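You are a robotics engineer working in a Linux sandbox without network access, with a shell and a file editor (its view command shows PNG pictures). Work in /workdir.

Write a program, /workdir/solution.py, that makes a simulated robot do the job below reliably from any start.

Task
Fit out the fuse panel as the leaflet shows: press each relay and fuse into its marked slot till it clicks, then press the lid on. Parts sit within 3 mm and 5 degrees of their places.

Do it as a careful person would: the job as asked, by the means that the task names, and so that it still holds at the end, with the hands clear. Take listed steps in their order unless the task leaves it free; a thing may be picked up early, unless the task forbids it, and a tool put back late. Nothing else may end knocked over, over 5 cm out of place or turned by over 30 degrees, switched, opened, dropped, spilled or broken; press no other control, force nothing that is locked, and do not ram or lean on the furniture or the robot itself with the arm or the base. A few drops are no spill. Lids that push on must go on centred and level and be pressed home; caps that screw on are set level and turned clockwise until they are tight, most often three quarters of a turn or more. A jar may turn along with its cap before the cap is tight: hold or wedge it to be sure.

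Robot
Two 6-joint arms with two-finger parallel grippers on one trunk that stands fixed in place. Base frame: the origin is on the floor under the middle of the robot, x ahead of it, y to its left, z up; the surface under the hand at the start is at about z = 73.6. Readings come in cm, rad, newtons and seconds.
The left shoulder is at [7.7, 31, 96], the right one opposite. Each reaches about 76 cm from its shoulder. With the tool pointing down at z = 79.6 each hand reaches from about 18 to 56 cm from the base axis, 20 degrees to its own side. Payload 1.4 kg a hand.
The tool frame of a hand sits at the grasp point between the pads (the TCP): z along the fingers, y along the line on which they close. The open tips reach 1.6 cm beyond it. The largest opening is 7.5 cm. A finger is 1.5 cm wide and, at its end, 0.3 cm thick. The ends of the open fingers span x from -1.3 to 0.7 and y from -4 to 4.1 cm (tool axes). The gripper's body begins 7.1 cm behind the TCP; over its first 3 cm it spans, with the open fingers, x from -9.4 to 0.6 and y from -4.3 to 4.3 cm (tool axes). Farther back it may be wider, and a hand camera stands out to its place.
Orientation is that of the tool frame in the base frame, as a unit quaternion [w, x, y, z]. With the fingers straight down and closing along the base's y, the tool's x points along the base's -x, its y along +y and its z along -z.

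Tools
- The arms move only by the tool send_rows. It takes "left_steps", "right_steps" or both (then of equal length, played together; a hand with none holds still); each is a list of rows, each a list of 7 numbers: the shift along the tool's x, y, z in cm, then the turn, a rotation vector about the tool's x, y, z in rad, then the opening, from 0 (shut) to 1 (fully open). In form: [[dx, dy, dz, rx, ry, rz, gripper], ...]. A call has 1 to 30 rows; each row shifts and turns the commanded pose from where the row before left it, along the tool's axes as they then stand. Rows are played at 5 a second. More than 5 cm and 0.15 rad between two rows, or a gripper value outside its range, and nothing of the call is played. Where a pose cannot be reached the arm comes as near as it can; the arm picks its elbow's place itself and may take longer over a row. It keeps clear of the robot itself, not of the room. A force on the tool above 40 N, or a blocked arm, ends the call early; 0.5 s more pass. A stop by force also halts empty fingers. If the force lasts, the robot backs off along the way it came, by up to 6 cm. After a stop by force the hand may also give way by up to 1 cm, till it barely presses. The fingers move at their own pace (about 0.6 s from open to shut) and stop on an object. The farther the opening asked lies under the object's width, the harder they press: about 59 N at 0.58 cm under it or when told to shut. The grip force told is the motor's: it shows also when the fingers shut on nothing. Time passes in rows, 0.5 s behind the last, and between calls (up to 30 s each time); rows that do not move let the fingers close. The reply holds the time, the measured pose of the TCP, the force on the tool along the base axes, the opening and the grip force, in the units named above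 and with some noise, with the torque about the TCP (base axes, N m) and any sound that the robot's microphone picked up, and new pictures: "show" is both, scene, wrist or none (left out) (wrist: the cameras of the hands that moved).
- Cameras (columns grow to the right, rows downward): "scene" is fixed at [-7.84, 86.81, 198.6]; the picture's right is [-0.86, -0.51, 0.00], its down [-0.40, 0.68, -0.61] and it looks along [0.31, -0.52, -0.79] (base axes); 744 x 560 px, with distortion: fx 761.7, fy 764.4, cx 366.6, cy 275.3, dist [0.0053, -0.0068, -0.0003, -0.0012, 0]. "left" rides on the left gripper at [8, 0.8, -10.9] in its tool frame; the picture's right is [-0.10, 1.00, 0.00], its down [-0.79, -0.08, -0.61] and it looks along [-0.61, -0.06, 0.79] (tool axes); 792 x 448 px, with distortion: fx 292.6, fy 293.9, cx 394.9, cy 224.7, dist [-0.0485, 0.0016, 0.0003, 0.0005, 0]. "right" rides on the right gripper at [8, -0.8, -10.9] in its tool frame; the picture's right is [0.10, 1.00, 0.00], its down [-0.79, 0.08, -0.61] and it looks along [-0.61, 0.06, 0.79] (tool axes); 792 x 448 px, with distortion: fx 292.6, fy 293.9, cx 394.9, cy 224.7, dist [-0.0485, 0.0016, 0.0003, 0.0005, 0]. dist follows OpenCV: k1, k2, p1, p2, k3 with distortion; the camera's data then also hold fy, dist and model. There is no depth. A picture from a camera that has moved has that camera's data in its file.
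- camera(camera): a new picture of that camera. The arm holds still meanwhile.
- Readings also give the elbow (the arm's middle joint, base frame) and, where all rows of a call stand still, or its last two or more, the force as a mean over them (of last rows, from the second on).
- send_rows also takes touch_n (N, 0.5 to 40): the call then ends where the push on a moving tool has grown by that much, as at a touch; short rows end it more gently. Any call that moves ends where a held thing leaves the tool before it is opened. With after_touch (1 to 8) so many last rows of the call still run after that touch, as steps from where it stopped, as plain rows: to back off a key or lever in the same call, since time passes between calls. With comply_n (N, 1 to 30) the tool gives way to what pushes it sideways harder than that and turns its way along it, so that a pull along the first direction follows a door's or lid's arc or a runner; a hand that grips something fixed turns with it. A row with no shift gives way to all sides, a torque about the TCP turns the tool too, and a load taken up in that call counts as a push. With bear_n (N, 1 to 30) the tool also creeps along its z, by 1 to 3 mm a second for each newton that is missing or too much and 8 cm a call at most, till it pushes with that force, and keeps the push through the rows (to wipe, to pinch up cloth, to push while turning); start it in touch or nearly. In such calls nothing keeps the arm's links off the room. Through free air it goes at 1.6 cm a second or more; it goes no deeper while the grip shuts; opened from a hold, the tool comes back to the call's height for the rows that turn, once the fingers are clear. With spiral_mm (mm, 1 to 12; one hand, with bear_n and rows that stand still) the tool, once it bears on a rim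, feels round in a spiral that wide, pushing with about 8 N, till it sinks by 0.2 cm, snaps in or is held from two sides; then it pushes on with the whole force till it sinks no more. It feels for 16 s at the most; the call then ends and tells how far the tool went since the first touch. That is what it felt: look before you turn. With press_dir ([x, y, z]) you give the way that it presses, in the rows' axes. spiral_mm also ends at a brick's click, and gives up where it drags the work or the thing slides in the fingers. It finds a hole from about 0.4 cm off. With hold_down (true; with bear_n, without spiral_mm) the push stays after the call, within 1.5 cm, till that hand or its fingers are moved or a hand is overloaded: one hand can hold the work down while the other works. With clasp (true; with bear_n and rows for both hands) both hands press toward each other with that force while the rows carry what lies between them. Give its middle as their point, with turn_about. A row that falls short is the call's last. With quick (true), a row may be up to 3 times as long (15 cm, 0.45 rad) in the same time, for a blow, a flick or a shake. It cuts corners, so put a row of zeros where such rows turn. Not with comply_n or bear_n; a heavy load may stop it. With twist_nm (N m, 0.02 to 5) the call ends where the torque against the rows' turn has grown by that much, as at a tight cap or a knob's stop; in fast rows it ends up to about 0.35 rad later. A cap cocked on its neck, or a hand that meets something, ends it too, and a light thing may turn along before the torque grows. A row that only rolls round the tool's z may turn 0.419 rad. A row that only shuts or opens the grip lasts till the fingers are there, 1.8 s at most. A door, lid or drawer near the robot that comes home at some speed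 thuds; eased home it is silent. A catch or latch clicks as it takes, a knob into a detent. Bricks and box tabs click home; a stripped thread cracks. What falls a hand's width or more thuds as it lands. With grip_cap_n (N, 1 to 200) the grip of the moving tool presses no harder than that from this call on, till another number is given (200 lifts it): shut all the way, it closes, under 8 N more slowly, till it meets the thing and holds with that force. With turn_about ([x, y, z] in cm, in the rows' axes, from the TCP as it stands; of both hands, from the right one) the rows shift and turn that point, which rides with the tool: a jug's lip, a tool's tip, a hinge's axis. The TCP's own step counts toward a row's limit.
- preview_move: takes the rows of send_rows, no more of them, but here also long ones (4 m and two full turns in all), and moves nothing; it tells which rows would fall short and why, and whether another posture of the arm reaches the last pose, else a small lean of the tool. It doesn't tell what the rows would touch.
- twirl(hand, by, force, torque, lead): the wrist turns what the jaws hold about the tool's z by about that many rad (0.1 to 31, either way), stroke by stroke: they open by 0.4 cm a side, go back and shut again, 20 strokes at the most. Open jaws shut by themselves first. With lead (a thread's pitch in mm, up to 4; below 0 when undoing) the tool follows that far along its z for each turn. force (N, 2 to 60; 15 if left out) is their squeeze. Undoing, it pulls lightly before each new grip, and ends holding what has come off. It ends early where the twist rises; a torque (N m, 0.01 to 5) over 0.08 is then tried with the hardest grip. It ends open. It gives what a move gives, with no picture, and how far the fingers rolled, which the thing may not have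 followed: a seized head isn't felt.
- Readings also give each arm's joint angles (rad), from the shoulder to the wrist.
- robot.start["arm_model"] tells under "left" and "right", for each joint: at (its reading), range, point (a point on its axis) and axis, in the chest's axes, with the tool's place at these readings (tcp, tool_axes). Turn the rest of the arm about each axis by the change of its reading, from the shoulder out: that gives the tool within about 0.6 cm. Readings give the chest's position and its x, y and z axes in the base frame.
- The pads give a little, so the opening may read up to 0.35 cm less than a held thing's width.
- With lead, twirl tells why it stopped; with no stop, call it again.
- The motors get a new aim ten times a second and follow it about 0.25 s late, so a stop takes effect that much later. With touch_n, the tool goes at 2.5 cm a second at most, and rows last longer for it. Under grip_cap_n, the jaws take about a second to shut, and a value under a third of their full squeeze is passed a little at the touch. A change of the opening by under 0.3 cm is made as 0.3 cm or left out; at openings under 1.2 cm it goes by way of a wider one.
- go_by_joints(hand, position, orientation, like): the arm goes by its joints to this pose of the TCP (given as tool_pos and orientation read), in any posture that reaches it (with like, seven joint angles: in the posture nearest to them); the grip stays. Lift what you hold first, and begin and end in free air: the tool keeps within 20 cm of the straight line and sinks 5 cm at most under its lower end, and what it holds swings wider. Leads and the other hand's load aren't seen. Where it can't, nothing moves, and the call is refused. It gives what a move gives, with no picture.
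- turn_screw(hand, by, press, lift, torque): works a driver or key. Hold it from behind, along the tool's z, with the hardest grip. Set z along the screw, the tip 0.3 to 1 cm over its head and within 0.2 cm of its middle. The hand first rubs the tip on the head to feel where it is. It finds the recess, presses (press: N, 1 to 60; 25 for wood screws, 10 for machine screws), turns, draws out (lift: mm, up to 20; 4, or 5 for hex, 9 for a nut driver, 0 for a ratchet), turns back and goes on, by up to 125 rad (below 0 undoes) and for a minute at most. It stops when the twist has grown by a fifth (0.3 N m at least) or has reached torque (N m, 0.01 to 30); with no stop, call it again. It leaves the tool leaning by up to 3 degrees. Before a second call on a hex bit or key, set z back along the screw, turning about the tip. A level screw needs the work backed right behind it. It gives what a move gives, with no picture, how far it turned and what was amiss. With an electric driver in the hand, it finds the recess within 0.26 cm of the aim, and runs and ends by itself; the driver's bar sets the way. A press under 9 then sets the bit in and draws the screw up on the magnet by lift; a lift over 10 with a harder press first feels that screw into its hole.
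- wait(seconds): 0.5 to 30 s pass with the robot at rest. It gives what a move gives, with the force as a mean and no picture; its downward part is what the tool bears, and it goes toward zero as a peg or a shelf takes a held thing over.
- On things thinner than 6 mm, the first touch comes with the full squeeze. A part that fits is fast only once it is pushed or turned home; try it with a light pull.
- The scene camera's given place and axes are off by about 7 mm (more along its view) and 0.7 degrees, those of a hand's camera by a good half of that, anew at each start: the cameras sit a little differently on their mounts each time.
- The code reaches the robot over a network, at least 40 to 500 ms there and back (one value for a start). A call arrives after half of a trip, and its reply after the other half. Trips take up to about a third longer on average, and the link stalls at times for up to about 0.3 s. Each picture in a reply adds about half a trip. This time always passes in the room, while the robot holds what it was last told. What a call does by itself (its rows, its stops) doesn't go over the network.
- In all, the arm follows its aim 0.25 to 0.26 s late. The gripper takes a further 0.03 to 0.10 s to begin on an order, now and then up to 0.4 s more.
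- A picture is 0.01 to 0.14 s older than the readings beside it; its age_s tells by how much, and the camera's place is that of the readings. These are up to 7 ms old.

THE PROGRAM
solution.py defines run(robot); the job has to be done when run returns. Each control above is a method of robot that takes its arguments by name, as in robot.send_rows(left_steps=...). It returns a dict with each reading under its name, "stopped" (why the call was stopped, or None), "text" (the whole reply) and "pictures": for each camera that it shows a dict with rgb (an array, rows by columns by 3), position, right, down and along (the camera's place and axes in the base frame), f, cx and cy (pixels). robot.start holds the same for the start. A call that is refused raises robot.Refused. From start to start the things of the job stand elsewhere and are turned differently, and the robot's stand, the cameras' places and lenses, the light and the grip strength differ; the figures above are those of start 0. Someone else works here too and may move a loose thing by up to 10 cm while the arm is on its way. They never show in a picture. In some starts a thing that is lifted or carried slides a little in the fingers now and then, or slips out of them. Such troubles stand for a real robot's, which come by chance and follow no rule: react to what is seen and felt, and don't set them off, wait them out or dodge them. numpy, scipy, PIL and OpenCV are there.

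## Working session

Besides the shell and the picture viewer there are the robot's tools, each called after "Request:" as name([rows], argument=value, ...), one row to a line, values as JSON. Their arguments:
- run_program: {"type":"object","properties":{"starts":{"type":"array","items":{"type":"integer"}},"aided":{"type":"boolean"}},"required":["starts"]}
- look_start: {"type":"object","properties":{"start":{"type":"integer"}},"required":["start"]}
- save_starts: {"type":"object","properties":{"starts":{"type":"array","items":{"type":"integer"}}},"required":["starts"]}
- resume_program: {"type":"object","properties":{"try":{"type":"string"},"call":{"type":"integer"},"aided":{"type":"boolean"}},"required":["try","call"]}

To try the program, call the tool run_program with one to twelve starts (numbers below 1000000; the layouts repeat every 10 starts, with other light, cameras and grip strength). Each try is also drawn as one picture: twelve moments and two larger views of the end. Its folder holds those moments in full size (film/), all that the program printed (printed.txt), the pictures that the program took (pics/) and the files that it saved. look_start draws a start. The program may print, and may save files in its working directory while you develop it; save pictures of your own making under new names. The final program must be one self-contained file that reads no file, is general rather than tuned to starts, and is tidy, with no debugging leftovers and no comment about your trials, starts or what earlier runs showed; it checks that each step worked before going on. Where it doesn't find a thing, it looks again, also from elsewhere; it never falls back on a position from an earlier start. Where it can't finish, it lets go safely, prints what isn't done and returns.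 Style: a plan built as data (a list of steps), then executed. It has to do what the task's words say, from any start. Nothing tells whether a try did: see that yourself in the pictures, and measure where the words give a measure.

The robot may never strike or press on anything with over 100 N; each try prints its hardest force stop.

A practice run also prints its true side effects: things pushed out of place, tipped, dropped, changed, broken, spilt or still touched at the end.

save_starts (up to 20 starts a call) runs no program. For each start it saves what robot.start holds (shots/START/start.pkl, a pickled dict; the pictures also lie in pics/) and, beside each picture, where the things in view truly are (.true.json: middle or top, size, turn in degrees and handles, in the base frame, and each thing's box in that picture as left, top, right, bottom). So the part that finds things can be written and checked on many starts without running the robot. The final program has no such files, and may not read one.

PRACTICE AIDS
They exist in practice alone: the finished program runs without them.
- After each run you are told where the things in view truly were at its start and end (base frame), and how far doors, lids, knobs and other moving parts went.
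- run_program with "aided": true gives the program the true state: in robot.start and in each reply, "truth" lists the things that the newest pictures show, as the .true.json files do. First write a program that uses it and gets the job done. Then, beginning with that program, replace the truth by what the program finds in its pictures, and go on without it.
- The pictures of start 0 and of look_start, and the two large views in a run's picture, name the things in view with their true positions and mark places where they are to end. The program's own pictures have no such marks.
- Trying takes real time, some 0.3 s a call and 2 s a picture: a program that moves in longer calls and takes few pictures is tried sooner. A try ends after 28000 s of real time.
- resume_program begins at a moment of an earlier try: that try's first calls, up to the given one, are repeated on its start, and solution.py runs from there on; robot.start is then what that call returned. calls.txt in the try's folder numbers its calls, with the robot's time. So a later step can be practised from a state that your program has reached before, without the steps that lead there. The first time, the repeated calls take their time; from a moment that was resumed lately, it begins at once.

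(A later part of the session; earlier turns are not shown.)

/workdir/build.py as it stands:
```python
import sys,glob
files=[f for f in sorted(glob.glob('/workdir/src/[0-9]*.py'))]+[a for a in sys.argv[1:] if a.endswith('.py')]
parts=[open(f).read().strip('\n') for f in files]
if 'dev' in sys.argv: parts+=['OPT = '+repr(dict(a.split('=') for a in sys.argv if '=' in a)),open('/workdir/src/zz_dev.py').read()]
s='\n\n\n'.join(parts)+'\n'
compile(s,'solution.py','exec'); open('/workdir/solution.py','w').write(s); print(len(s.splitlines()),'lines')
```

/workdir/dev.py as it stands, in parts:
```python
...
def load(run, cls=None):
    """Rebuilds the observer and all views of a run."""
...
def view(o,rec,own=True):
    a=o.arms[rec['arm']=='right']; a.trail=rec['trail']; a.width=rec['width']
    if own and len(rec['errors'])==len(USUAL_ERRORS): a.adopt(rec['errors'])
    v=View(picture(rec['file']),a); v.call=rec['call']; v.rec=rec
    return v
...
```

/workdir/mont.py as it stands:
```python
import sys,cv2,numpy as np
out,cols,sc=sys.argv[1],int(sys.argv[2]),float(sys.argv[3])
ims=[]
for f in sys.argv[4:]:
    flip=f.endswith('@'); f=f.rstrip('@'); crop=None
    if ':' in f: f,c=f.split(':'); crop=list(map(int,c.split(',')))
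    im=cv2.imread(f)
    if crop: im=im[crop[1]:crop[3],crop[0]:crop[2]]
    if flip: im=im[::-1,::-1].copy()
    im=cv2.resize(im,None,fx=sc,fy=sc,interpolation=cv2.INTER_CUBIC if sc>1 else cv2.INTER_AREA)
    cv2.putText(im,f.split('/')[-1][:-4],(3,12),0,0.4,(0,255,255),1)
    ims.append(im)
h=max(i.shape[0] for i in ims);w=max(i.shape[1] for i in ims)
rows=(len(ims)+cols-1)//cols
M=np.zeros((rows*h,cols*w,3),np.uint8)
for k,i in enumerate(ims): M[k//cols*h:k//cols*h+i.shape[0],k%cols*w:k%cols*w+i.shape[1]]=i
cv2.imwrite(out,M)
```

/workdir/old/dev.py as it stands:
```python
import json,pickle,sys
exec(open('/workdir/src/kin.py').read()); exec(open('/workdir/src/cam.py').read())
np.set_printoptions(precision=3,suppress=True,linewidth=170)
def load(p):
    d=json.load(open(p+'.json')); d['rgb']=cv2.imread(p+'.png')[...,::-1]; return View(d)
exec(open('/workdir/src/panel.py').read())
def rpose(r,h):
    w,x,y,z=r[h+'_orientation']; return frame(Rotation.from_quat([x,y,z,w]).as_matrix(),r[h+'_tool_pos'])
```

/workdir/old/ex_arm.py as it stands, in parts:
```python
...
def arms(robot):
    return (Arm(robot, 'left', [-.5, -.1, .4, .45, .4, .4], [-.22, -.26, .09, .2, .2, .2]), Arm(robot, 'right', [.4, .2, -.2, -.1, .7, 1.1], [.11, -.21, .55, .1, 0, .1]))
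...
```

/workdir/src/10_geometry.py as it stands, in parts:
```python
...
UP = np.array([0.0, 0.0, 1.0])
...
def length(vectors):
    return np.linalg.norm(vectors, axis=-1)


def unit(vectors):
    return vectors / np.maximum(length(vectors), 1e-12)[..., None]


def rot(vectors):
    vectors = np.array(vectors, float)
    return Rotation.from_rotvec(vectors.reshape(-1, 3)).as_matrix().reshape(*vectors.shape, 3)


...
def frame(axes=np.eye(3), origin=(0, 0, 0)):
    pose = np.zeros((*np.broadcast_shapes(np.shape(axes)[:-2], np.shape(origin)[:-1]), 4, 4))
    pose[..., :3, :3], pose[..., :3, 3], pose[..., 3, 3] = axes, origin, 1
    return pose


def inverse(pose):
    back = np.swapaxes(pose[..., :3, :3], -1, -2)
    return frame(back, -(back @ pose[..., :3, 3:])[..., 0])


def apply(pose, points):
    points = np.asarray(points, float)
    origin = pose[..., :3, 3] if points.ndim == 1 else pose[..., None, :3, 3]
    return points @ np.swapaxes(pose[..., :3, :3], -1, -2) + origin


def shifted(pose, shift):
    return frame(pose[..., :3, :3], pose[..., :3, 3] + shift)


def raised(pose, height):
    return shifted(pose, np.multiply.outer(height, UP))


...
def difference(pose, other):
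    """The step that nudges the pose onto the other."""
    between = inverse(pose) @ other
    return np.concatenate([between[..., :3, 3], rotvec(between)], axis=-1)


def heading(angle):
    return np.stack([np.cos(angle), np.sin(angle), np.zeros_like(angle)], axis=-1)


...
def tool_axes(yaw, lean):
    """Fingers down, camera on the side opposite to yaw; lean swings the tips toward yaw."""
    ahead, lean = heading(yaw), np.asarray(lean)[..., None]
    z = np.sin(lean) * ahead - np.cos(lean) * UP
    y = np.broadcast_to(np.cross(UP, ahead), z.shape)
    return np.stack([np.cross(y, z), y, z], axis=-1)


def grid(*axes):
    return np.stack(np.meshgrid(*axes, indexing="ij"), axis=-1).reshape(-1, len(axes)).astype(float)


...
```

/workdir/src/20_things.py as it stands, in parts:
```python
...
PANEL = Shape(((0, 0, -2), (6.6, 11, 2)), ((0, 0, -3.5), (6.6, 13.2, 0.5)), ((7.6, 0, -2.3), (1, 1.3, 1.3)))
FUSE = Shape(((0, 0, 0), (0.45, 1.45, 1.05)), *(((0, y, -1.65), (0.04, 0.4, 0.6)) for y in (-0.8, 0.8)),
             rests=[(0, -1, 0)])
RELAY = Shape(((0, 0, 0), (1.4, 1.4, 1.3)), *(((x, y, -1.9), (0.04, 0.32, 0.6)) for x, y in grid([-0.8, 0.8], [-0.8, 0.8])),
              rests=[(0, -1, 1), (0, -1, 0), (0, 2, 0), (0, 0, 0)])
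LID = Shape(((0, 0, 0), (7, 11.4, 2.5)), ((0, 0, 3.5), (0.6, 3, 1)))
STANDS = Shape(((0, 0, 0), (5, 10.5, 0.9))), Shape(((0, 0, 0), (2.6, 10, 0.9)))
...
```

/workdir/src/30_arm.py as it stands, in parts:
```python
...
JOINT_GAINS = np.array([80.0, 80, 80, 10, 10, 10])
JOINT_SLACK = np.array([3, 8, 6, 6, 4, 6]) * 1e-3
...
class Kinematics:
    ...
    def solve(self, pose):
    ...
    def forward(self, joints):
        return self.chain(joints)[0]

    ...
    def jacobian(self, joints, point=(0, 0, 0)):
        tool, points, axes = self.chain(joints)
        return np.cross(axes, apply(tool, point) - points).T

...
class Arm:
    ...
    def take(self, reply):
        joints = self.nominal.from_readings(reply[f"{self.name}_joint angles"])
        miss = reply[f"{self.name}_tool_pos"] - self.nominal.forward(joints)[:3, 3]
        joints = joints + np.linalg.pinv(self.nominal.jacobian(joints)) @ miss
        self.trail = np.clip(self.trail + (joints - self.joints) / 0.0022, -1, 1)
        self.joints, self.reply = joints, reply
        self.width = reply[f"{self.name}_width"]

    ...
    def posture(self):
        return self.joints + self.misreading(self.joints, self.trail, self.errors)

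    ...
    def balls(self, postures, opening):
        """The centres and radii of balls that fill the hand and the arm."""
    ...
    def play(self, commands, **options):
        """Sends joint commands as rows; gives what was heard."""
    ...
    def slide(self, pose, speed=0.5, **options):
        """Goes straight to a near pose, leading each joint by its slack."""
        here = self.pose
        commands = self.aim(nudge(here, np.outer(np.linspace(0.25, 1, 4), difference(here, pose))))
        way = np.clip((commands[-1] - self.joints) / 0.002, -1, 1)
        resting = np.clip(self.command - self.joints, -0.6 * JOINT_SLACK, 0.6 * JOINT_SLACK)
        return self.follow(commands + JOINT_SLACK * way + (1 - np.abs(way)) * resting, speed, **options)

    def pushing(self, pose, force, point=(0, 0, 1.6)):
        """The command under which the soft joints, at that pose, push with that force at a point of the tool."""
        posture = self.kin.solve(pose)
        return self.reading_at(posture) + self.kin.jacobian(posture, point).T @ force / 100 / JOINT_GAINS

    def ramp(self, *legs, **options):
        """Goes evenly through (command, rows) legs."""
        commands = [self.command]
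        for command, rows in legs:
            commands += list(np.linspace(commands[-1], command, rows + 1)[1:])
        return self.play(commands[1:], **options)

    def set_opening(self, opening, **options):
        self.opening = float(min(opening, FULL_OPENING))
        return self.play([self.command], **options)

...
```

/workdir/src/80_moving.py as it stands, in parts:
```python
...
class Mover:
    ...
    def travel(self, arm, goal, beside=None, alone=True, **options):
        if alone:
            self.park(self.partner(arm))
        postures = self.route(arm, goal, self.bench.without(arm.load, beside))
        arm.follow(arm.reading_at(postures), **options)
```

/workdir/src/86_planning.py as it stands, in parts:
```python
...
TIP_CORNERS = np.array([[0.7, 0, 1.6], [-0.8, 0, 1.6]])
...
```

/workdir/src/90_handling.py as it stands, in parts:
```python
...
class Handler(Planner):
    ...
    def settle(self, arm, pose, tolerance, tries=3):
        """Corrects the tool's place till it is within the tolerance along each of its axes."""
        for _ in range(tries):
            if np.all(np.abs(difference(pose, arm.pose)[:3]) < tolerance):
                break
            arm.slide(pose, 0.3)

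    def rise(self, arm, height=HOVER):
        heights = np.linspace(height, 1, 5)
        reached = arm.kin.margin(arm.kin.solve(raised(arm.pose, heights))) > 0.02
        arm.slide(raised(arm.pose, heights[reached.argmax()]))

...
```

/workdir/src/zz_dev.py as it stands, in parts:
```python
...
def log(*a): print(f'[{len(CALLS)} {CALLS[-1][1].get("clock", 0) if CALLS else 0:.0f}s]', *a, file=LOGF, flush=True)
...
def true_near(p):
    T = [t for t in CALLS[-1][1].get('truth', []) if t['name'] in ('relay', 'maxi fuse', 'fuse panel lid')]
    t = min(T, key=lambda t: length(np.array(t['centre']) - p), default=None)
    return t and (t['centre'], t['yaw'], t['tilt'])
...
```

View /workdir/v/m.png

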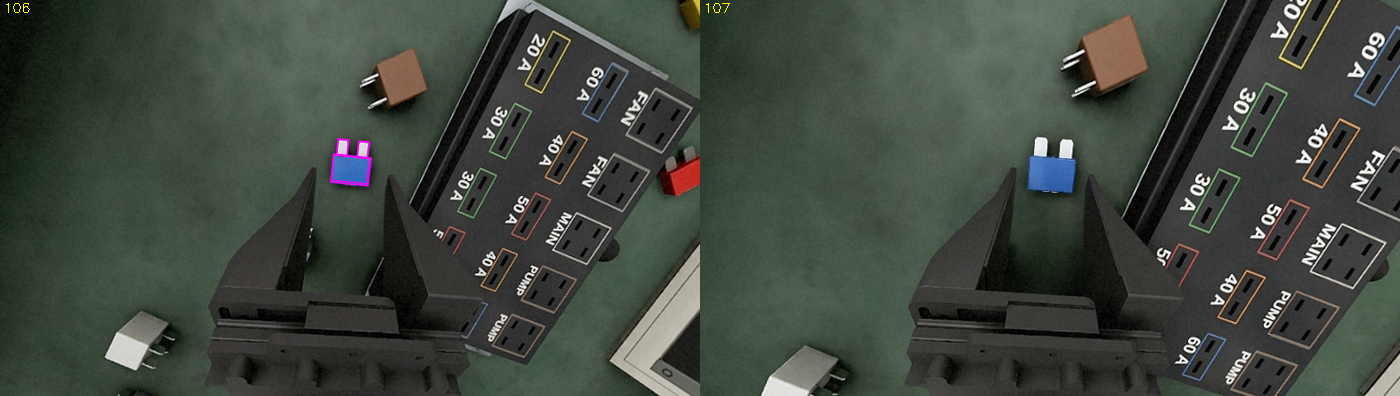

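```bash
cd /workdir && cat > touch.py <<'E'
"""touch.py run call: things' points nearest to the hand model, in tool coordinates"""
from dev import *
o=load(sys.argv[1]); S=[PANEL,FUSE,RELAY,LID,*STANDS]
for c in map(int,sys.argv[2:]):
    rec=[r for r in o.d['views'] if r['call']<=c][-1]; v=view(o,rec)
    kw,r=o.d['calls'][c-1]; a=o.arms['right_steps' in kw]; a.take(dict(r)); T=a.pose
    print(c,a.name,'width',a.width,'force',r[a.name+'_wrist_force'],'moment',r[a.name+'_moment'],'up in tool',T[2,:3],'cmd-joint torque',([m for m in o.d['moves'] if m[0]<=c][-1][2][-1]-a.joints)*JOINT_GAINS)
    F=np.array(r[a.name+'_wrist_force'])@T[:3,:3]; M=np.array(r[a.name+'_moment'])@T[:3,:3]*100
    print('  line of force through',np.cross(F,M)/(F@F),'dir',unit(F))
    cs,rs=a.balls(a.posture,a.width)
    for k,i,p,f in rec['things']:
        P=np.vstack([apply(p,c0+grid(*(np.linspace(-x,x,2+int(x/.2)) for x in h))) for c0,h in S[i].boxes])
        d=length(P[:,None]-cs)-rs; j=np.unravel_index(d.argmin(),d.shape)
        if d.min()<2.5: print('  ',k,f'{d.min():.2f}','ball',j[1],apply(inverse(T),cs[j[1]]),rs[j[1]],'point',apply(inverse(T),P[j[0]]))
E
python3 touch.py 012_start7 110 122; python3 touch.py 012_start0 413 543; grep -n MOVE runs/012_start0/log.txt | awk -F: '$1>530 && $1<550'; python3 mont.py v/m.png 2 1 runs/012_start7/film/07_453s.png runs/012_start7/film/08_566s.png
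```

```text
110 right width 4.18 force [-1.4, -1.4, 5.8] moment [-0.49, -0.55, -0.23] up in tool [ 0.42 -0.   -0.91] cmd-joint torque [ 0.33  2.4   0.9  -0.34  0.05  0.02]
  line of force through [-10.53   4.59  -5.15] dir [ 0.31 -0.31 -0.9 ]
   panel 0.95 ball 11 [-9.    2.39 -5.6 ] 0.3 point [-8.24  3.26 -5.11]
   60 A 0.67 ball 13 [-0.55 -2.19  1.35] 0.2 point [-0.67 -1.47  1.83]
   FAN 0.03 ball 18 [-4.3  -2.39 -1.8 ] 0.3 point [-4.25 -2.65 -1.61]
122 right width 4.27 force [-3.9, -2.0, 6.9] moment [-0.31, -0.49, -0.33] up in tool [ 0.42 -0.01 -0.91] cmd-joint torque [ 0.28  2.48  0.74 -0.33  0.04 -0.07]
  line of force through [-5.78  3.13 -4.84] dir [ 0.35 -0.54 -0.77]
   panel 1.10 ball 11 [-9.    2.43 -5.6 ] 0.3 point [-8.16  3.43 -5.09]
   60 A 0.61 ball 1 [-0.55  2.23  1.35] 0.2 point [-0.9   1.61  1.71]
   FAN -0.05 ball 18 [-4.3  -2.44 -1.8 ] 0.3 point [-4.2  -2.5  -1.58]
413 left width 4.22 force [1.3, 0.0, -0.5] moment [0.06, 0.04, 0.0] up in tool [ 0.5   0.03 -0.87] cmd-joint torque [ 0.61 -3.16  2.56 -0.93 -0.28 -0.09]
  line of force through [ 0.48 -1.45 -2.88] dir [-0.99 -0.02 -0.16]
   FAN 0.02 ball 13 [-0.55 -2.21  1.35] 0.2 point [-0.54 -2.07  1.18]
543 left width 4.28 force [0.9, 0.5, 0.5] moment [0.02, 0.05, 0.02] up in tool [ 0.03  0.09 -1.  ] cmd-joint torque [ 1.04 -1.53  5.28 -1.28 -0.67 -0.12]
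  line of force through [ 1.28  0.74 -2.58] dir [-0.82 -0.29 -0.49]
   60 A 2.41 ball 12 [ 0.45 -2.24  1.35] 0.2 point [ 2.89 -3.16  1.45]
   60 A -0.00 ball 12 [ 0.45 -2.24  1.35] 0.2 point [ 0.44 -2.08  1.47]
538:[538 1582s] MOVE carry 60 A left 3.4 lean 0 0  [32.34 38.28 74.36] [28.   40.   74.36] rest 0
```

```bash
cd /workdir && cat > /tmp/a.py <<'E'
from dev import *
D=np.array([1,1,1,57.3,57.3,57.3])
o=load('012_start0')
a=o.arms[0]
for m in o.d['moves']:
    if 388<=m[0]<=412 and m[1]=='left':
        C,M=a.nominal.forward(m[2][-1]),a.nominal.forward(m[3])
        print(m[0],len(m[2]),C[:3,3],M[:3,3],difference(C,M)*D,(m[2][-1]-m[3])*1000)
E
PYTHONPATH=. python3 /tmp/a.py; sed -n 262p runs/012_start0/log.txt; sed -n 393,398p runs/012_start0/calls.txt | cut -c1-300
```

```text
[395 1204s] SETBACK the left arm stopped: stopped in row 3 (left hand): the arm was blocked; the commanded pose is now the measured one
393 1201.4 s send_rows
394 1202.6 s send_rows
395 1204.2 s send_rows
396 1206.1 s send_rows
397 1211.2 s send_rows
398 1213.1 s send_rowsTraceback (most recent call last):
  File "/tmp/a.py", line 1, in <module>
    from dev import *
  File "/workdir/dev.py", line 4, in <module>
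    for f in sorted(glob.glob('/workdir/src/[0-9]*.py')): exec(compile(open(f).read(),f,'exec'))
                                                          ~~~~^^^^^^^^^^^^^^^^^^^^^^^^^^^^^^^^^^
  File "/workdir/src/10_geometry.py", line 9, in <module>
    import cv2
ModuleNotFoundError: No module named 'cv2'
```

```bash
cd /workdir && python3 - < /tmp/a.py; sed -n 261p runs/012_start0/log.txt
```

```text
388 3 [53.04 17.03 81.24] [52.64 16.82 81.57] [-0.13 -0.17 -0.52  0.06  0.45  0.36] [  8.72  21.66  -7.99 -24.08  -5.05   1.93]
389 3 [53.   16.83 81.22] [52.77 16.73 81.65] [-0.29 -0.07 -0.39 -0.1  -0.01  0.14] [  5.88  18.85  -7.11 -13.41  -7.02   0.71]
390 14 [49.73 17.78 76.69] [51.77 16.84 80.17] [-4.05 -0.83 -0.3   0.77 -6.63 -3.32] [  6.63  44.26   8.01  74.38 -18.55   6.2 ]
391 3 [46.38 18.62 73.52] [51.   16.94 79.82] [ -7.88  -1.16  -0.59   1.68 -13.28  -6.94] [  0.11  73.78  20.1  163.26 -25.28  10.74]
392 3 [42.55 19.83 70.68] [50.5  16.92 79.42] [-12.01  -1.54  -1.25   2.34 -20.72 -10.82] [  0.65  91.64  48.82 258.67 -47.61  18.24]
393 3 [38.78 21.06 68.25] [50.3  16.86 79.22] [-16.16  -1.55  -2.66   3.3  -27.89 -14.41] [ -3.1  121.93  76.75 338.9  -61.95  21.9 ]
394 3 [35.12 22.34 66.42] [50.01 16.85 78.65] [-19.49  -1.34  -4.43   4.35 -34.79 -17.03] [ -5.78 140.72  93.58 435.04 -72.32  15.85]
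396 6 [50.98 17.14 85.27] [50.03 17.05 83.09] [ 2.38  0.1  -0.1  -0.01  5.66  2.83] [   3.12  -18.55   24.4  -114.21   21.1     1.06]
397 22 [29.86 25.02 79.34] [29.04 25.49 79.73] [-0.05  0.91 -0.46 -5.42 -0.93 -0.44] [  10.37  -16.51   52.5  -111.44  -58.32   -9.02]
398 6 [29.62 24.98 76.54] [28.52 25.46 77.02] [ 0.03  1.18 -0.52 -5.72 -0.88 -0.56] [   8.38   -6.33   44.6  -120.29  -60.05  -11.33]
399 4 [29.83 25.24 76.05] [28.64 25.71 76.64] [ 0.11  1.27 -0.6  -5.56 -0.   -0.87] [   0.58   -7.52   43.37 -125.27  -47.91  -14.42]
400 1 [29.83 25.24 76.05] [28.66 25.74 76.64] [ 0.08  1.26 -0.61 -5.5   0.01 -0.95] [  -0.85   -7.63   43.58 -125.03  -47.56  -14.32]
401 7 [28.95 25.7  81.93] [28.11 26.04 82.15] [-0.02  0.91 -0.17 -5.76  0.21 -0.98] [   7.68  -44.08   56.67 -103.52  -44.42   -2.91]
402 6 [28.63 25.73 81.01] [27.65 26.08 81.41] [ 0.09  1.03 -0.4  -5.99 -0.26 -0.91] [  11.61  -26.63   54.54 -115.95  -55.7    -3.66]
403 8 [28.   25.65 77.23] [27.35 25.91 78.34] [ 0.37  0.69 -1.05 -4.54  0.5  -0.49] [   3.4     3.72   54.73 -135.09  -32.    -16.04]
404 1 [28.   25.65 77.23] [27.33 25.95 78.31] [ 0.33  0.72 -1.04 -4.62  0.38 -0.51] [   2.98    3.38   54.63 -134.92  -34.48  -16.08]
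405 7 [27.61 25.95 83.59] [26.91 26.06 84.04] [ 0.23  0.74 -0.33 -5.61  0.01 -1.03] [  17.62  -37.14   57.56 -104.05  -43.95    6.59]
406 9 [36.78 21.55 93.55] [37.04 21.42 92.84] [-0.16 -0.22  0.71 -5.98 -0.31 -0.04] [  19.99 -102.66  104.59  -99.67  -32.14   -9.73]
407 16 [28.11 25.49 86.42] [28.01 25.76 87.14] [ 0.39  0.19 -0.65 -0.6   4.97  0.52] [   2.31  -61.2    75.62 -100.41  -14.85  -11.76]
408 13 [42.86 32.66 87.89] [42.52 32.28 86.86] [-0.23 -0.62  0.94  4.94  3.18  2.11] [ 17.34 -86.77  79.68 -96.94 -12.57 -10.07]
409 14 [28.3  24.57 81.03] [27.78 25.03 81.67] [ 0.75  0.44 -0.36 -2.11  4.29  1.03] [  5.5  -40.18  48.37 -86.92 -24.92 -17.5 ]
410 7 [28.   24.43 77.17] [26.98 24.94 77.86] [ 1.22  0.5  -0.19 -2.25  4.93  0.68] [  5.88 -34.95  35.27 -90.6  -24.74 -12.39]
411 7 [28.29 24.4  76.11] [27.07 25.03 76.58] [ 1.3   0.63  0.06 -2.33  5.14  0.97] [  4.17 -39.34  30.51 -85.66 -26.06 -19.51]
412 6 [28.32 24.51 76.11] [26.96 25.1  76.57] [ 1.42  0.6   0.13 -2.55  5.98  0.8 ] [  6.33 -50.21  38.97 -98.27 -26.62 -15.67]
[395 1204s]   !! stopped in row 3 (left hand): the arm was blocked; the commanded pose is now the measured one ['stops so far: 1', 'stopped in row 3 (left hand): the arm was blocked; the commanded pose is now the measured one']
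```

```bash
cd /workdir && grep -n -A9 "MOVE drag" runs/012_start0/log.txt | head -12 | cut -c1-180; python3 touch.py 012_start0 39 40 41 42 43; cat > ex7.py <<'E'
def experiment(W):
    from scipy.spatial.transform import Rotation as Ro
    arm = W.arms[0]
    def offset(tag):
        c = arm.command.copy(); d = np.array([1, 1, -1, 1, 1, 1]) * 0.04; R = []
        for s in (1, -1, 1, -1):
            arm.play([c + s * d, c + s * d, c + s * d / 2, c, c]); R.append(c - arm.joints)
        log(tag, 'offset', np.mean(R, 0) * 1000, 'half', (R[2] - R[3]) * 500)
    def sync(q):
        P = arm.nominal.forward(q); x, y, z, w = Ro.from_matrix(P[:3, :3]).as_quat(); t = arm.reply['clock']
        try: r = W.robot.go_by_joints(hand=arm.name, position=P[:3, 3].tolist(), orientation=[w, x, y, z], like=list(arm.reply['left_joint angles']))
        except W.robot.Refused as e: log('refused', e); return
        arm.take(r); arm.command = q
        log('sync', r['clock'] - t, (q - arm.joints) * 1000, r['stopped'], [l for l in r['text'].split('\n') if not l.startswith(('left_', 'right_', 'chest', 'clock'))])
    place = np.array([45, 48, W.bench.level + 8])
    W.travel(arm, arm.kin.solve(frame(tool_axes(0.4, 0.9), place)))
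    offset('start')
    sync(arm.command + np.array([1, -1, -1, 1, 1, 1]) * 0.05); offset('after move')
    sync(arm.joints); offset('after null')
    arm.set_opening(0)
    T = frame(tool_axes(0.4, 0.9), place - 6.4 * UP)
    arm.slide(T)
    try:
        for f in (5, 15, 25, 30, 35): arm.ramp((arm.pushing(T, -f * UP), 3)); log(f, (arm.command - arm.joints), arm.reply['left_wrist_force'])
    except Setback: pass
    log(arm.joints)
    sync(arm.joints)
    W.rise(arm, 8); offset('after block')
E
python3 build.py dev cache=1 ex7.py; python3 -c "
import json
for t in json.load(open('shots/0/pics/000_scene.true.json')) if 0 else []: print(t)
"; ls shots/0 shots/0/pics
```

```text
27:[37 133s] MOVE drag 40 A right 7.0 lean 40 40 X [63.12  4.57 74.36] [63.12 -9.43 74.36] rest 0
28-[38 164s]     snap 38  [ 0.    0.15  0.01  0.34 -0.   -0.05] 0.79
29-[39 166s]     settled [ 0.15  0.06 -0.06  0.42  0.25 -0.06]
30-[45 180s]     snap 45  [ 0.   -0.61 -0.05  1.47  0.   -0.01] 0.08
31-[45 180s] SETBACK the 40 A is not where it was
32-[53 207s]     snap 49  [-0.   -0.27 -0.47 12.76  0.01  0.  ] 0.51
33-[53 207s]     snap 53  [-0.    0.39 -0.42 12.61  0.    0.  ] 0.56
34-[53 207s]     snap 51  [-0.    0.31 -0.31 12.11 -0.01  0.  ] 0.65
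35-[53 207s]   spot 40 A 0.37 [63.01  3.68 74.36] 0
36-[63 246s]     snap 49  [ 0.   -0.04 -0.09  0.68  0.03  0.  ] 0.76
--
42:[63 246s] MOVE drag 40 A right 6.5 lean 40 40 X [63.26  4.08 74.36] [63.26 -9.92 74.36] rest 0
39 right width 0.0 force [0.6, 1.0, 1.9] moment [-0.06, 0.03, -0.01] up in tool [-0.59 -0.41 -0.7 ] cmd-joint torque [-0.26  1.56 -1.77  0.15  0.12  0.01]
  line of force through [ 0.51  0.41 -2.93] dir [-0.8  -0.56 -0.22]
   panel 1.55 ball 10 [-0.4  1.6 -6.4] 1.6 point [ 1.47  3.28 -4.5 ]
   40 A 0.74 ball 0 [0.45 0.1  1.35] 0.2 point [0.98 0.6  1.94]
40 right width 0.0 force [-11.3, -5.3, 5.5] moment [0.04, -0.07, -0.07] up in tool [-0.59 -0.39 -0.71] cmd-joint torque [ 0.12  1.88  0.8   0.34 -0.06  0.05]
  line of force through [ 0.   -0.61 -0.43] dir [-0.09  0.57 -0.81]
   panel 0.71 ball 10 [-0.4  1.6 -6.4] 1.6 point [ 0.92  2.8  -4.93]
   40 A -0.04 ball 12 [ 0.45 -0.1   1.35] 0.2 point [ 0.38 -0.    1.46]
41 right width 0.0 force [-2.1, 1.7, 1.7] moment [0.1, -0.01, 0.01] up in tool [-0.61 -0.37 -0.7 ] cmd-joint torque [ 17.59  18.32 -34.68   1.7   -1.78   1.95]
  line of force through [-0.48  0.35  2.33] dir [-0.86  0.45 -0.24]
   FAN 1.55 ball 10 [-0.4  1.6 -6.4] 1.6 point [ 2.14  3.32 -5.67]
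42 right width 0.0 force [2.7, 2.5, 0.2] moment [0.14, -0.11, 0.05] up in tool [-0.61 -0.37 -0.7 ] cmd-joint torque [-0.79 -0.1   1.39  0.34 -0.45  0.  ]
  line of force through [3.74 0.71 3.16] dir [-0.41 -0.66  0.63]
   FAN 1.36 ball 10 [-0.4  1.6 -6.4] 1.6 point [ 1.79  3.31 -5.37]
43 right width 0.0 force [-5.5, -1.4, 2.5] moment [0.02, -0.12, 0.05] up in tool [-0.62 -0.37 -0.7 ] cmd-joint torque [-0.18  0.89  1.26  0.18 -0.13  0.04]
  line of force through [-1.63 -1.16 -0.51] dir [-0.25  0.66 -0.71]
   FAN 1.37 ball 10 [-0.4  1.6 -6.4] 1.6 point [ 1.82  3.3  -5.42]
1851 lines
shots/0:
pics
start.pkl

shots/0/pics:
000_left.json
000_left.png
000_left.true.json
000_right.json
000_right.png
000_right.true.json
000_scene.json
000_scene.png
000_scene.true.json
```

```bash
cd /workdir && cat > /tmp/a.py <<'E'
from dev import *
import re
for run in ('012_start0','012_start7'):
  o=load(run)
  L=open(f'runs/{run}/log.txt').read().split('\n')
  for i,l in enumerate(L):
    if 'MOVE drag' in l:
        print(l[:110]); c0=int(l[1:].split()[0])
        e=[x for x in L[i+2:i+6] if 'snap' in x]
        c1=int(e[0][1:].split()[0])
        ms=[m for m in o.d['moves'] if c0<m[0]<=c1]
        rec=[r for r in o.d['views'] if r['call']<=c1][-1]; v=view(o,rec); a=v.arm
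        for m in ms[-5:-3]:
            a.joints=m[3]; T=a.pose; J=a.kin.jacobian(a.posture,(0,0,1.6)); tau=(m[2][-1]-m[3])*JOINT_GAINS
            print('    ',m[0],T[2,:3],'tipz',apply(T,TIP_CORNERS)[:,2].min().round(2),'elbow',a.posture[2].round(2),'F',np.linalg.lstsq(J.T/100/(JOINT_SLACK*JOINT_GAINS)[:,None],tau/(JOINT_SLACK*JOINT_GAINS))[0],e[0][-5:])
E
python3 - < /tmp/a.py
```

```text
[37 133s] MOVE drag 40 A right 7.0 lean 40 40 X [63.12  4.57 74.36] [63.12 -9.43 74.36] rest 0
     40 [-0.59 -0.39 -0.71] tipz 74.52 elbow 0.57 F [ 0.35  0.34 -2.95]  0.08
     42 [-0.61 -0.37 -0.7 ] tipz 73.76 elbow 1.03 F [ 0.17 -1.92 -2.01]  0.08
[63 246s] MOVE drag 40 A right 6.5 lean 40 40 X [63.26  4.08 74.36] [63.26 -9.92 74.36] rest 0
     68 [-0.59 -0.4  -0.7 ] tipz 74.52 elbow 0.66 F [-0.36 -0.28 -2.29]  0.04
     70 [-0.61 -0.37 -0.7 ] tipz 73.74 elbow 1.15 F [-1.44 -3.11  0.01]  0.04
[89 326s] MOVE drag 40 A right 6.7 lean 40 40 X [63.45  4.13 74.36] [63.45 -9.87 74.36] rest 0
     94 [-0.58 -0.4  -0.71] tipz 74.52 elbow 0.66 F [ 0.   -0.01 -2.56]  0.04
     96 [-0.61 -0.37 -0.7 ] tipz 73.79 elbow 1.13 F [ 0.24 -2.   -2.09]  0.04
[115 408s] MOVE drag 40 A right 6.4 lean 40 40 X [63.7   4.22 74.36] [60.08 -9.3  74.36] rest 0
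     119 [-0.59 -0.4  -0.7 ] tipz 74.59 elbow 0.62 F [-0.3  -0.38 -2.35]  0.12
     121 [-0.59 -0.38 -0.71] tipz 73.78 elbow 1.36 F [-2.18 -2.13  0.6 ]  0.12
[142 497s] MOVE drag 40 A right 6.2 lean 40 40 X [63.71  3.57 74.36] [60.09 -9.95 74.36] rest 0
     148 [-0.58 -0.4  -0.71] tipz 74.52 elbow 0.65 F [-0.05 -0.05 -2.55]  0.35
     150 [-0.6  -0.38 -0.7 ] tipz 73.79 elbow 1.38 F [-3.13 -2.95  1.42]  0.35
[168 572s] MOVE drag 40 A right 6.2 lean 40 40 X [63.73  3.5  74.36] [ 60.11 -10.03  74.36] rest 0
     174 [-0.59 -0.4  -0.7 ] tipz 74.59 elbow 0.67 F [-1.   -0.58 -1.85]  0.32
     176 [-0.6  -0.38 -0.7 ] tipz 73.77 elbow 1.38 F [-2.87 -2.69  1.16]  0.32
[196 661s] MOVE drag 40 A right 6.2 lean 40 40 X [63.78  3.53 74.36] [ 60.16 -10.    74.36] rest 0
     200 [-0.59 -0.4  -0.7 ] tipz 74.51 elbow 0.65 F [-0.97 -0.52 -1.86]  0.19
     202 [-0.59 -0.38 -0.71] tipz 73.78 elbow 1.38 F [-1.66 -2.   -0.04]  0.19
[219 731s] MOVE drag 40 A right 6.3 lean 17 17  [63.87  3.49 74.36] [ 60.24 -10.04  74.36] rest 0
     223 [-0.23  0.58 -0.78] tipz 74.54 elbow 0.62 F [ 0.48  0.36 -2.96]  0.76
     225 [-0.23  0.6  -0.77] tipz 74.62 elbow 1.31 F [-0.58 -0.53 -2.58]  0.76
```

Request:
run_program(starts=[0], aided=true)

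```text
start 0: the program ran to its end; ended at 46 s after 28 calls; force stops 0; side effects: none; picture: runs/013_start0/film.png
truly, at the start (base frame, cm): relay middle [37.2, -12.6, 75.0], turned 27.0 degrees; relay middle [54.8, -14.0, 75.0], turned 147.0 degrees; relay middle [32.6, 5.9, 75.0], turned 5.0 degrees; relay middle [34.0, -34.1, 75.0], turned 79.0 degrees; relay middle [25.9, -12.4, 75.0], turned 34.0 degrees; maxi fuse middle [33.1, 38.6, 74.0], turned -39.0 degrees; maxi fuse middle [62.8, 4.3, 74.0], turned 76.0 degrees; maxi fuse middle [35.8, 46.2, 74.0], turned 20.0 degrees; maxi fuse middle [55.1, 33.9, 74.0], turned 12.0 degrees; maxi fuse middle [30.8, 32.9, 74.0], turned 89.0 degrees; maxi fuse middle [62.3, 28.4, 74.0], turned 125.0 degrees; maxi fuse middle [64.8, 20.3, 74.0], turned -127.0 degrees; maxi fuse middle [33.1, 16.4, 74.0], turned 99.0 degrees; maxi fuse middle [56.4, 48.1, 74.0], turned 10.0 degrees; maxi fuse middle [37.9, 53.0, 74.0], turned 59.0 degrees; fuse panel lid middle [71.6, -31.2, 77.1], turned 52.0 degrees
truly, at the end (base frame, cm): relay middle [37.2, -12.6, 75.0], turned 27.0 degrees; relay middle [54.8, -14.0, 75.0], turned 147.0 degrees; relay middle [32.6, 5.9, 75.0], turned 5.0 degrees; relay middle [34.0, -34.1, 75.0], turned 79.0 degrees; relay middle [25.9, -12.4, 75.0], turned 34.0 degrees; maxi fuse middle [33.1, 38.6, 74.0], turned -39.0 degrees; maxi fuse middle [62.8, 4.3, 74.0], turned 76.0 degrees; maxi fuse middle [35.8, 46.2, 74.0], turned 20.0 degrees; maxi fuse middle [55.1, 33.9, 74.0], turned 12.0 degrees; maxi fuse middle [30.8, 32.9, 74.0], turned 89.0 degrees; maxi fuse middle [62.3, 28.4, 74.0], turned 125.0 degrees; maxi fuse middle [64.8, 20.3, 74.0], turned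 -127.0 degrees; maxi fuse middle [33.1, 16.4, 74.0], turned 99.0 degrees; maxi fuse middle [56.4, 48.1, 74.0], turned 10.0 degrees; maxi fuse middle [37.9, 53.0, 74.0], turned 59.0 degrees; fuse panel lid middle [71.6, -31.2, 77.1], turned 52.0 degrees
```

```bash
cd /workdir && grep -v "stops so far: 1'\]$" runs/013_start0/log.txt | cut -c1-330
```

```text
[6 12s] start offset [ 1.39 -0.3  -5.33  1.97 -3.3   3.63] half [ 0.75 -1.28 -1.2  -3.61 -8.09 -3.02]
[6 12s] sync 0.8999999999999986 [ 1.05 -5.09 -3.5   6.07  6.3   4.47] None []
[10 20s] after move offset [-1.07 -1.17  0.25 -1.58  2.43 -0.06] half [-1.23 -6.25  6.89 -6.27 -7.11 -5.52]
[10 20s] sync 0.8000000000000007 [ 1.4   0.55 -0.09 -0.03 -0.24 -0.06] None []
[14 27s] after null offset [ 2.43 -0.86 -2.42  2.1  -2.16  1.22] half [-2.38 -6.31  7.34 -6.33 -3.77 -4.44]
[17 32s] 5 [-0.01  0.03  0.01  0.1  -0.02 -0.  ] [1.5, 2.7, 8.3]
[18 33s] 15 [-0.01  0.07  0.05  0.25 -0.04 -0.  ] [-1.9, 3.0, 14.3]
[19 34s] 25 [-0.    0.12  0.08  0.4  -0.04 -0.  ] [3.6, 5.1, 19.8]
[20 36s]   !! stopped in row 3 (left hand): the arm was blocked (hand on something outside); the commanded pose is now the measured one ['stops so far: 1', 'stopped in row 3 (left hand): the arm was blocked (hand on something outside); the commanded pose is now the measured one']
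[20 36s] SETBACK the left arm stopped: stopped in row 3 (left hand): the arm was blocked (hand on something outside); the commanded pose is now the measured one
[20 36s] [ 0.44  0.66  2.13 -0.58  0.05  0.05]
[25 46s] after block offset [ 1.42  1.44 -4.07 -0.2  -3.46  0.97] half [ 0.52 -4.11  5.04 -8.   -5.96 -2.49]
[25 46s] END real 32 cpu 1 MB 176
```

```bash
cd /workdir
cat > ex8.py <<'E'
def experiment(W):
    arm = W.arms[0]
    thing = min(W.bench.things, key=lambda t: length(t.place - [55.1, 33.9, 74]))
    def true():
        c, y, tilt = true_near(thing.place); return np.array(c) - .6 * heading(np.radians(y + 90)), y, tilt
    gauge = None; first = True
    for lean, roll in ((0.8, 0.6), (0.8, -0.6), (0.7, 1.2), (0.7, -1.2), (0.8, 0), (0.3, 0), (0.8, 1.9), (1.15, -1.2), (1.15, 0.6), (1.15, 1.7)):
        for k, d in enumerate((np.pi, 1.05, -1.05)):
            axes = tool_axes(0.1, lean) @ rot(roll * UP)
            tips = TIP_CORNERS @ axes.T; lowest = np.average(tips, axis=0, weights=np.exp(-10 * tips[:, 2]))
            def tool(): return frame(axes, thing.place + .45 * UP - lowest + 0.3 * abs(axes[2, 1]) * UP)
            arm.opening = 0
            if k == 0: W.travel(arm, arm.kin.solve(raised(tool(), 3)), still=1, show='wrist')
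            if gauge is None: gauge = thing.place - true()[0]
            p0, y0, _ = true(); thing.pose = shifted(thing.pose, (p0 + gauge - thing.place) * [1, 1, 0])
            start = tool(); W.settle(arm, raised(start, .6), .2)
            arm.ramp((arm.pushing(start, -3 * UP), 4)); a = arm.pose
            pull = heading(d); tools = [shifted(start, s * pull) for s in np.linspace(0, 6, 14)]
            arm.play([*(arm.pushing(t, pull - 3 * UP) for t in tools), *[arm.pushing(tools[-1], -3 * UP)] * 2]); b = arm.pose
            arm.ramp((arm.pushing(arm.pose, -2 * UP), 2))
            arm.slide(raised(arm.pose, 3), show='wrist')
            thing.pose = shifted(thing.pose, 3 * pull)
            p1, y1, tilt = true(); thing.pose = shifted(thing.pose, (p1 + gauge - thing.place) * [1, 1, 0])
            log(lean, roll, axes[2], f'{d:.1f}', 'touch', (a - start)[:3, 3], 'tip', (b - a)[:3, 3], 'fuse', (p1 - p0)[:2], y1 - y0, tilt)
E
python3 build.py dev cache=1 ex8.py
```

```text
1847 lines
```

Request:
run_program(starts=[0], aided=true)

```text
start 0: the program ran to its end; ended at 376 s after 181 calls; force stops 0; side effects: none; picture: runs/014_start0/film.png
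truly, at the start (base frame, cm): relay middle [37.2, -12.6, 75.0], turned 27.0 degrees; relay middle [54.8, -14.0, 75.0], turned 147.0 degrees; relay middle [32.6, 5.9, 75.0], turned 5.0 degrees; relay middle [34.0, -34.1, 75.0], turned 79.0 degrees; relay middle [25.9, -12.4, 75.0], turned 34.0 degrees; maxi fuse middle [33.1, 38.6, 74.0], turned -39.0 degrees; maxi fuse middle [62.8, 4.3, 74.0], turned 76.0 degrees; maxi fuse middle [35.8, 46.2, 74.0], turned 20.0 degrees; maxi fuse middle [55.1, 33.9, 74.0], turned 12.0 degrees; maxi fuse middle [30.8, 32.9, 74.0], turned 89.0 degrees; maxi fuse middle [62.3, 28.4, 74.0], turned 125.0 degrees; maxi fuse middle [64.8, 20.3, 74.0], turned -127.0 degrees; maxi fuse middle [33.1, 16.4, 74.0], turned 99.0 degrees; maxi fuse middle [56.4, 48.1, 74.0], turned 10.0 degrees; maxi fuse middle [37.9, 53.0, 74.0], turned 59.0 degrees; fuse panel lid middle [71.6, -31.2, 77.1], turned 52.0 degrees
truly, at the end (base frame, cm): relay middle [37.2, -12.6, 75.0], turned 27.0 degrees; relay middle [54.8, -14.0, 75.0], turned 147.0 degrees; relay middle [32.6, 5.9, 75.0], turned 5.0 degrees; relay middle [34.0, -34.1, 75.0], turned 79.0 degrees; relay middle [25.9, -12.4, 75.0], turned 34.0 degrees; maxi fuse middle [33.1, 38.6, 74.0], turned -39.0 degrees; maxi fuse middle [62.8, 4.3, 74.0], turned 76.0 degrees; maxi fuse middle [35.8, 46.2, 74.0], turned 20.0 degrees; maxi fuse middle [77.3, 30.4, 74.0], turned -2.0 degrees; maxi fuse middle [30.8, 32.9, 74.0], turned 89.0 degrees; maxi fuse middle [62.5, 29.4, 74.0], turned 120.0 degrees; maxi fuse middle [64.8, 20.3, 74.0], turned -127.0 degrees; maxi fuse middle [33.1, 16.4, 74.0], turned 99.0 degrees; maxi fuse middle [56.4, 48.1, 74.0], turned 10.0 degrees; maxi fuse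 middle [37.9, 53.0, 74.0], turned 59.0 degrees; fuse panel lid middle [71.6, -31.2, 77.1], turned 52.0 degrees
~~~~~~~~~~~^^^^^^^^^^^^^^^^^^^^^^^^^^^^^^^^^^^^^^^^^^^^^^^^^^^^^^^^^^^^^
  File "solution.py", line 1750, in send_rows
    r = s.r.send_rows(**kw)
           ~~~~~~~~~~~~^^
Refused: row 14 steps farther than a row can; nothing moved
```

```bash
cd /workdir && cut -c1-200 runs/014_start0/log.txt
```

```text
[4 10s]     settled [ 0.03 -0.13 -0.05  0.21  0.14  0.01]
[8 18s] 0.8 0.6 [-0.59  0.41 -0.7 ] 3.1 touch [-0.71 -0.09 -0.33] tip [-4.64 -0.07  0.34] fuse [-1.3  0. ] 0.0 90
[9 20s]     settled [-0.1  -0.11 -0.01  0.45 -0.21 -0.23]
[13 28s] 0.8 0.6 [-0.59  0.41 -0.7 ] 1.1 touch [-0.5  -0.05 -0.38] tip [3.03 5.07 0.04] fuse [3.31 4.9 ] 1.0 90
[16 33s]     settled [-0.2  -0.08  0.09  0.13 -0.39 -0.19]
[20 41s] 0.8 0.6 [-0.59  0.41 -0.7 ] -1.1 touch [-0.47 -0.12 -0.35] tip [ 3.13 -4.86 -0.01] fuse [ 3.15 -4.59] 5.0 90
[23 48s]     settled [-0.11  0.05  0.05  0.1  -0.04  0.06]
[27 56s] 0.8 -0.6 [-0.59 -0.41 -0.7 ] 3.1 touch [-0.57  0.06 -0.33] tip [-6.19 -0.14 -0.77] fuse [-2.49  0.  ] 1.0 90
[30 61s]     settled [ 0.31  0.06  0.01 -0.17  0.37 -0.14]
[34 69s] 0.8 -0.6 [-0.59 -0.41 -0.7 ] 1.1 touch [-0.52 -0.19 -0.32] tip [ 3.05  5.29 -0.02] fuse [3.23 4.98] -7.0 90
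[37 73s]     settled [ 0.22  0.13  0.14 -0.12  0.24 -0.01]
[41 82s] 0.8 -0.6 [-0.59 -0.41 -0.7 ] -1.1 touch [-0.52 -0.08 -0.35] tip [ 3.25 -5.21 -0.03] fuse [ 3.51 -5.1 ] 1.0 90
[44 89s]     settled [-0.03  0.06  0.17  0.01  0.1   0.02]
[48 98s] 0.7 1.2 [-0.23  0.6  -0.76] 3.1 touch [-0.28 -0.04 -0.39] tip [-5.49  0.19  0.02] fuse [-5.3  0.2] 0.0 90
[51 102s]     settled [-0.12  0.11  0.21 -0.13  0.08  0.1 ]
[55 110s] 0.7 1.2 [-0.23  0.6  -0.76] 1.1 touch [-0.37 -0.08 -0.36] tip [2.98 4.99 0.02] fuse [3.12 4.91] 2.0 90
[58 115s]     settled [-0.06 -0.02  0.24  0.23  0.15 -0.08]
[62 123s] 0.7 1.2 [-0.23  0.6  -0.76] -1.1 touch [-0.38 -0.2  -0.36] tip [ 3.22 -5.07  0.03] fuse [ 3.23 -4.89] 3.0 90
[64 130s]     settled [ 0.07  0.11  0.19 -0.19 -0.36 -0.24]
[68 138s] 0.7 -1.2 [-0.23 -0.6  -0.76] 3.1 touch [-0.24  0.02 -0.39] tip [-5.52 -0.21  0.08] fuse [-5.1 -0.2] 0.0 90
[69 140s]     settled [-0.09  0.11  0.15 -0.39 -0.03  0.14]
[73 148s] 0.7 -1.2 [-0.23 -0.6  -0.76] 1.1 touch [-0.31  0.04 -0.34] tip [3.17 4.9  0.01] fuse [3.18 4.69] -2.0 90
[74 150s]     settled [-0.02  0.03  0.15 -0.31  0.26 -0.4 ]
[78 158s] 0.7 -1.2 [-0.23 -0.6  -0.76] -1.1 touch [-0.31 -0.07 -0.34] tip [ 2.91 -4.9  -0.01] fuse [ 3.17 -5.11] -3.0 90
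[81 165s]     settled [-0.2  -0.15  0.07  0.1  -0.24  0.14]
[85 174s] 0.8 0 [-0.72  0.   -0.7 ] 3.1 touch [-0.29 -0.08 -0.32] tip [-6.05 -0.27 -0.71] fuse [0.1 0. ] 0.0 90
[86 176s]     settled [ 0.08 -0.12  0.15 -0.31  0.15  0.29]
[90 185s] 0.8 0 [-0.72  0.   -0.7 ] 1.1 touch [-0.19 -0.21 -0.27] tip [3.05 5.16 0.02] fuse [3.2 4.4] 0.0 90
[93 189s]     settled [ 0.33 -0.07  0.14  0.01  0.58  0.3 ]
[97 198s] 0.8 0 [-0.72  0.   -0.7 ] -1.1 touch [-0.36 -0.11 -0.26] tip [ 3.14 -4.52 -0.03] fuse [ 3.2 -3.5] 0.0 90
[101 209s]     settled [15.01  0.11 -2.61  0.21  9.73  0.2 ]
[105 217s] 0.3 0 [-0.3   0.   -0.96] 3.1 touch [-15.1   -1.4   -1.38] tip [ 0.17 -0.02  0.01] fuse [0. 0.] 0.0 90
[108 226s]     settled [16.98  0.19 -3.23 -0.08 14.41  0.29]
[112 234s] 0.3 0 [-0.3   0.   -0.96] 1.1 touch [-17.18  -1.56  -1.48] tip [0.02 0.47 0.  ] fuse [0. 0.] 0.0 90
[115 245s]     settled [19.06  0.27 -3.74 -0.07 19.45  0.23]
[119 253s] 0.3 0 [-0.3   0.   -0.96] -1.1 touch [-19.25  -1.66  -1.46] tip [ 0.15 -0.65 -0.01] fuse [0. 0.] 0.0 90
[123 262s]     settled [-0.16 -0.21  0.05  0.39  0.15  0.28]
[127 270s] 0.8 1.9 [ 0.23  0.68 -0.7 ] 3.1 touch [-0.34 -0.12 -0.36] tip [-6.24 -0.01 -0.76] fuse [-1.25  0.02] 90.0 90
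[130 276s]     settled [-0.17 -0.09  0.04 -0.01  0.13 -0.3 ]
[134 284s] 0.8 1.9 [ 0.23  0.68 -0.7 ] 1.1 touch [-0.8  -0.22 -1.14] tip [ 2.86  4.11 -0.05] fuse [ 1.88 -0.33] -106.0 90
[136 288s]     settled [ 0.03  0.05 -0.04 -0.15  0.36  0.22]
[140 296s] 0.8 1.9 [ 0.23  0.68 -0.7 ] -1.1 touch [-0.46  0.01 -0.38] tip [ 2.98 -4.76  0.06] fuse [ 2.41 -4.1 ] 1.0 90
[144 306s]     settled [ 0.29  0.14 -0.07 -0.28  0.12  0.01]
[148 315s] 1.15 -1.2 [-0.33 -0.85 -0.41] 3.1 touch [-0.34 -0.2  -0.34] tip [-5.64 -0.16 -0.03] fuse [-5.41  0.1 ] -1.0 90
[151 319s]     settled [ 0.4   0.11 -0.06 -0.5   0.11  0.13]
[155 327s] 1.15 -1.2 [-0.33 -0.85 -0.41] 1.1 touch [-0.43 -0.34 -0.41] tip [3.11 5.03 0.06] fuse [3.09 4.7 ] -1.0 90
[157 330s]     settled [ 0.17 -0.14  0.08  0.35 -0.3   0.32]
[161 338s] 1.15 -1.2 [-0.33 -0.85 -0.41] -1.1 touch [-0.4  -0.32 -0.35] tip [ 2.96 -5.18 -0.07] fuse [ 2.81 -5.1 ] 1.0 90
[165 346s]     settled [-0.   -0.13 -0.08 -0.14 -0.07  0.11]
[169 354s] 1.15 0.6 [-0.75  0.52 -0.41] 3.1 touch [-0.36 -0.17 -0.36] tip [-5.59 -0.33  0.32] fuse [0. 0.] 0.0 90
[172 360s]     settled [-0.06 -0.32 -0.11 -0.05  0.08 -0.16]
[176 369s] 1.15 0.6 [-0.75  0.52 -0.41] 1.1 touch [-0.34 -0.23 -0.18] tip [ 2.61  4.18 -0.44] fuse [0.31 0.5 ] 1.0 90
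[179 374s]     settled [-0.07 -0.42 -0.08  0.01 -0.13  0.12]
[180 375s] Traceback (most recent call last):
  File "solution.py", line 1834, in run
    if 'experiment' in globals(): experiment(W)
                                  ~~~~~~~~~~^^^
  File "solution.py", line 1728, in experiment
    arm.play([*(arm.pushing(t, pull - 3 * UP) for t in tools), *[arm.pushing(tools[-1], -3 * UP)] * 2]); b = arm.pose
    ~~~~~~~~^^^^^^^^^^^^^^^^^^^^^^^^^^^^^^^^^^^^^^^^^^^^^^^^^^^^^^^^^^^^^^^^^^^^^^^^^^^^^^^^^^^^^^^^^^^
  File "solution.py", line 1766, in new
    r = old(*a, **k)
  File "solution.py", line 353, in play
    self.take(self.robot.send_rows(**{f"{self.name}_steps": rows}, **(options if last else {})))
              ~~~~~~~~~~~~~~~~~~~~^^^^^^^^^^^^^^^^^^^^^^^^^^^^^^^^^^^^^^^^^^^^^^^^^^^^^^^^^^^^^
  File "solution.py", line 1750, in send_rows
    r = s.r.send_rows(**kw)
           ~~~~~~~~~~~~^^
Refused: row 14 steps farther than a row can; nothing moved

[180 375s] END real 303 cpu 2 MB 178
```

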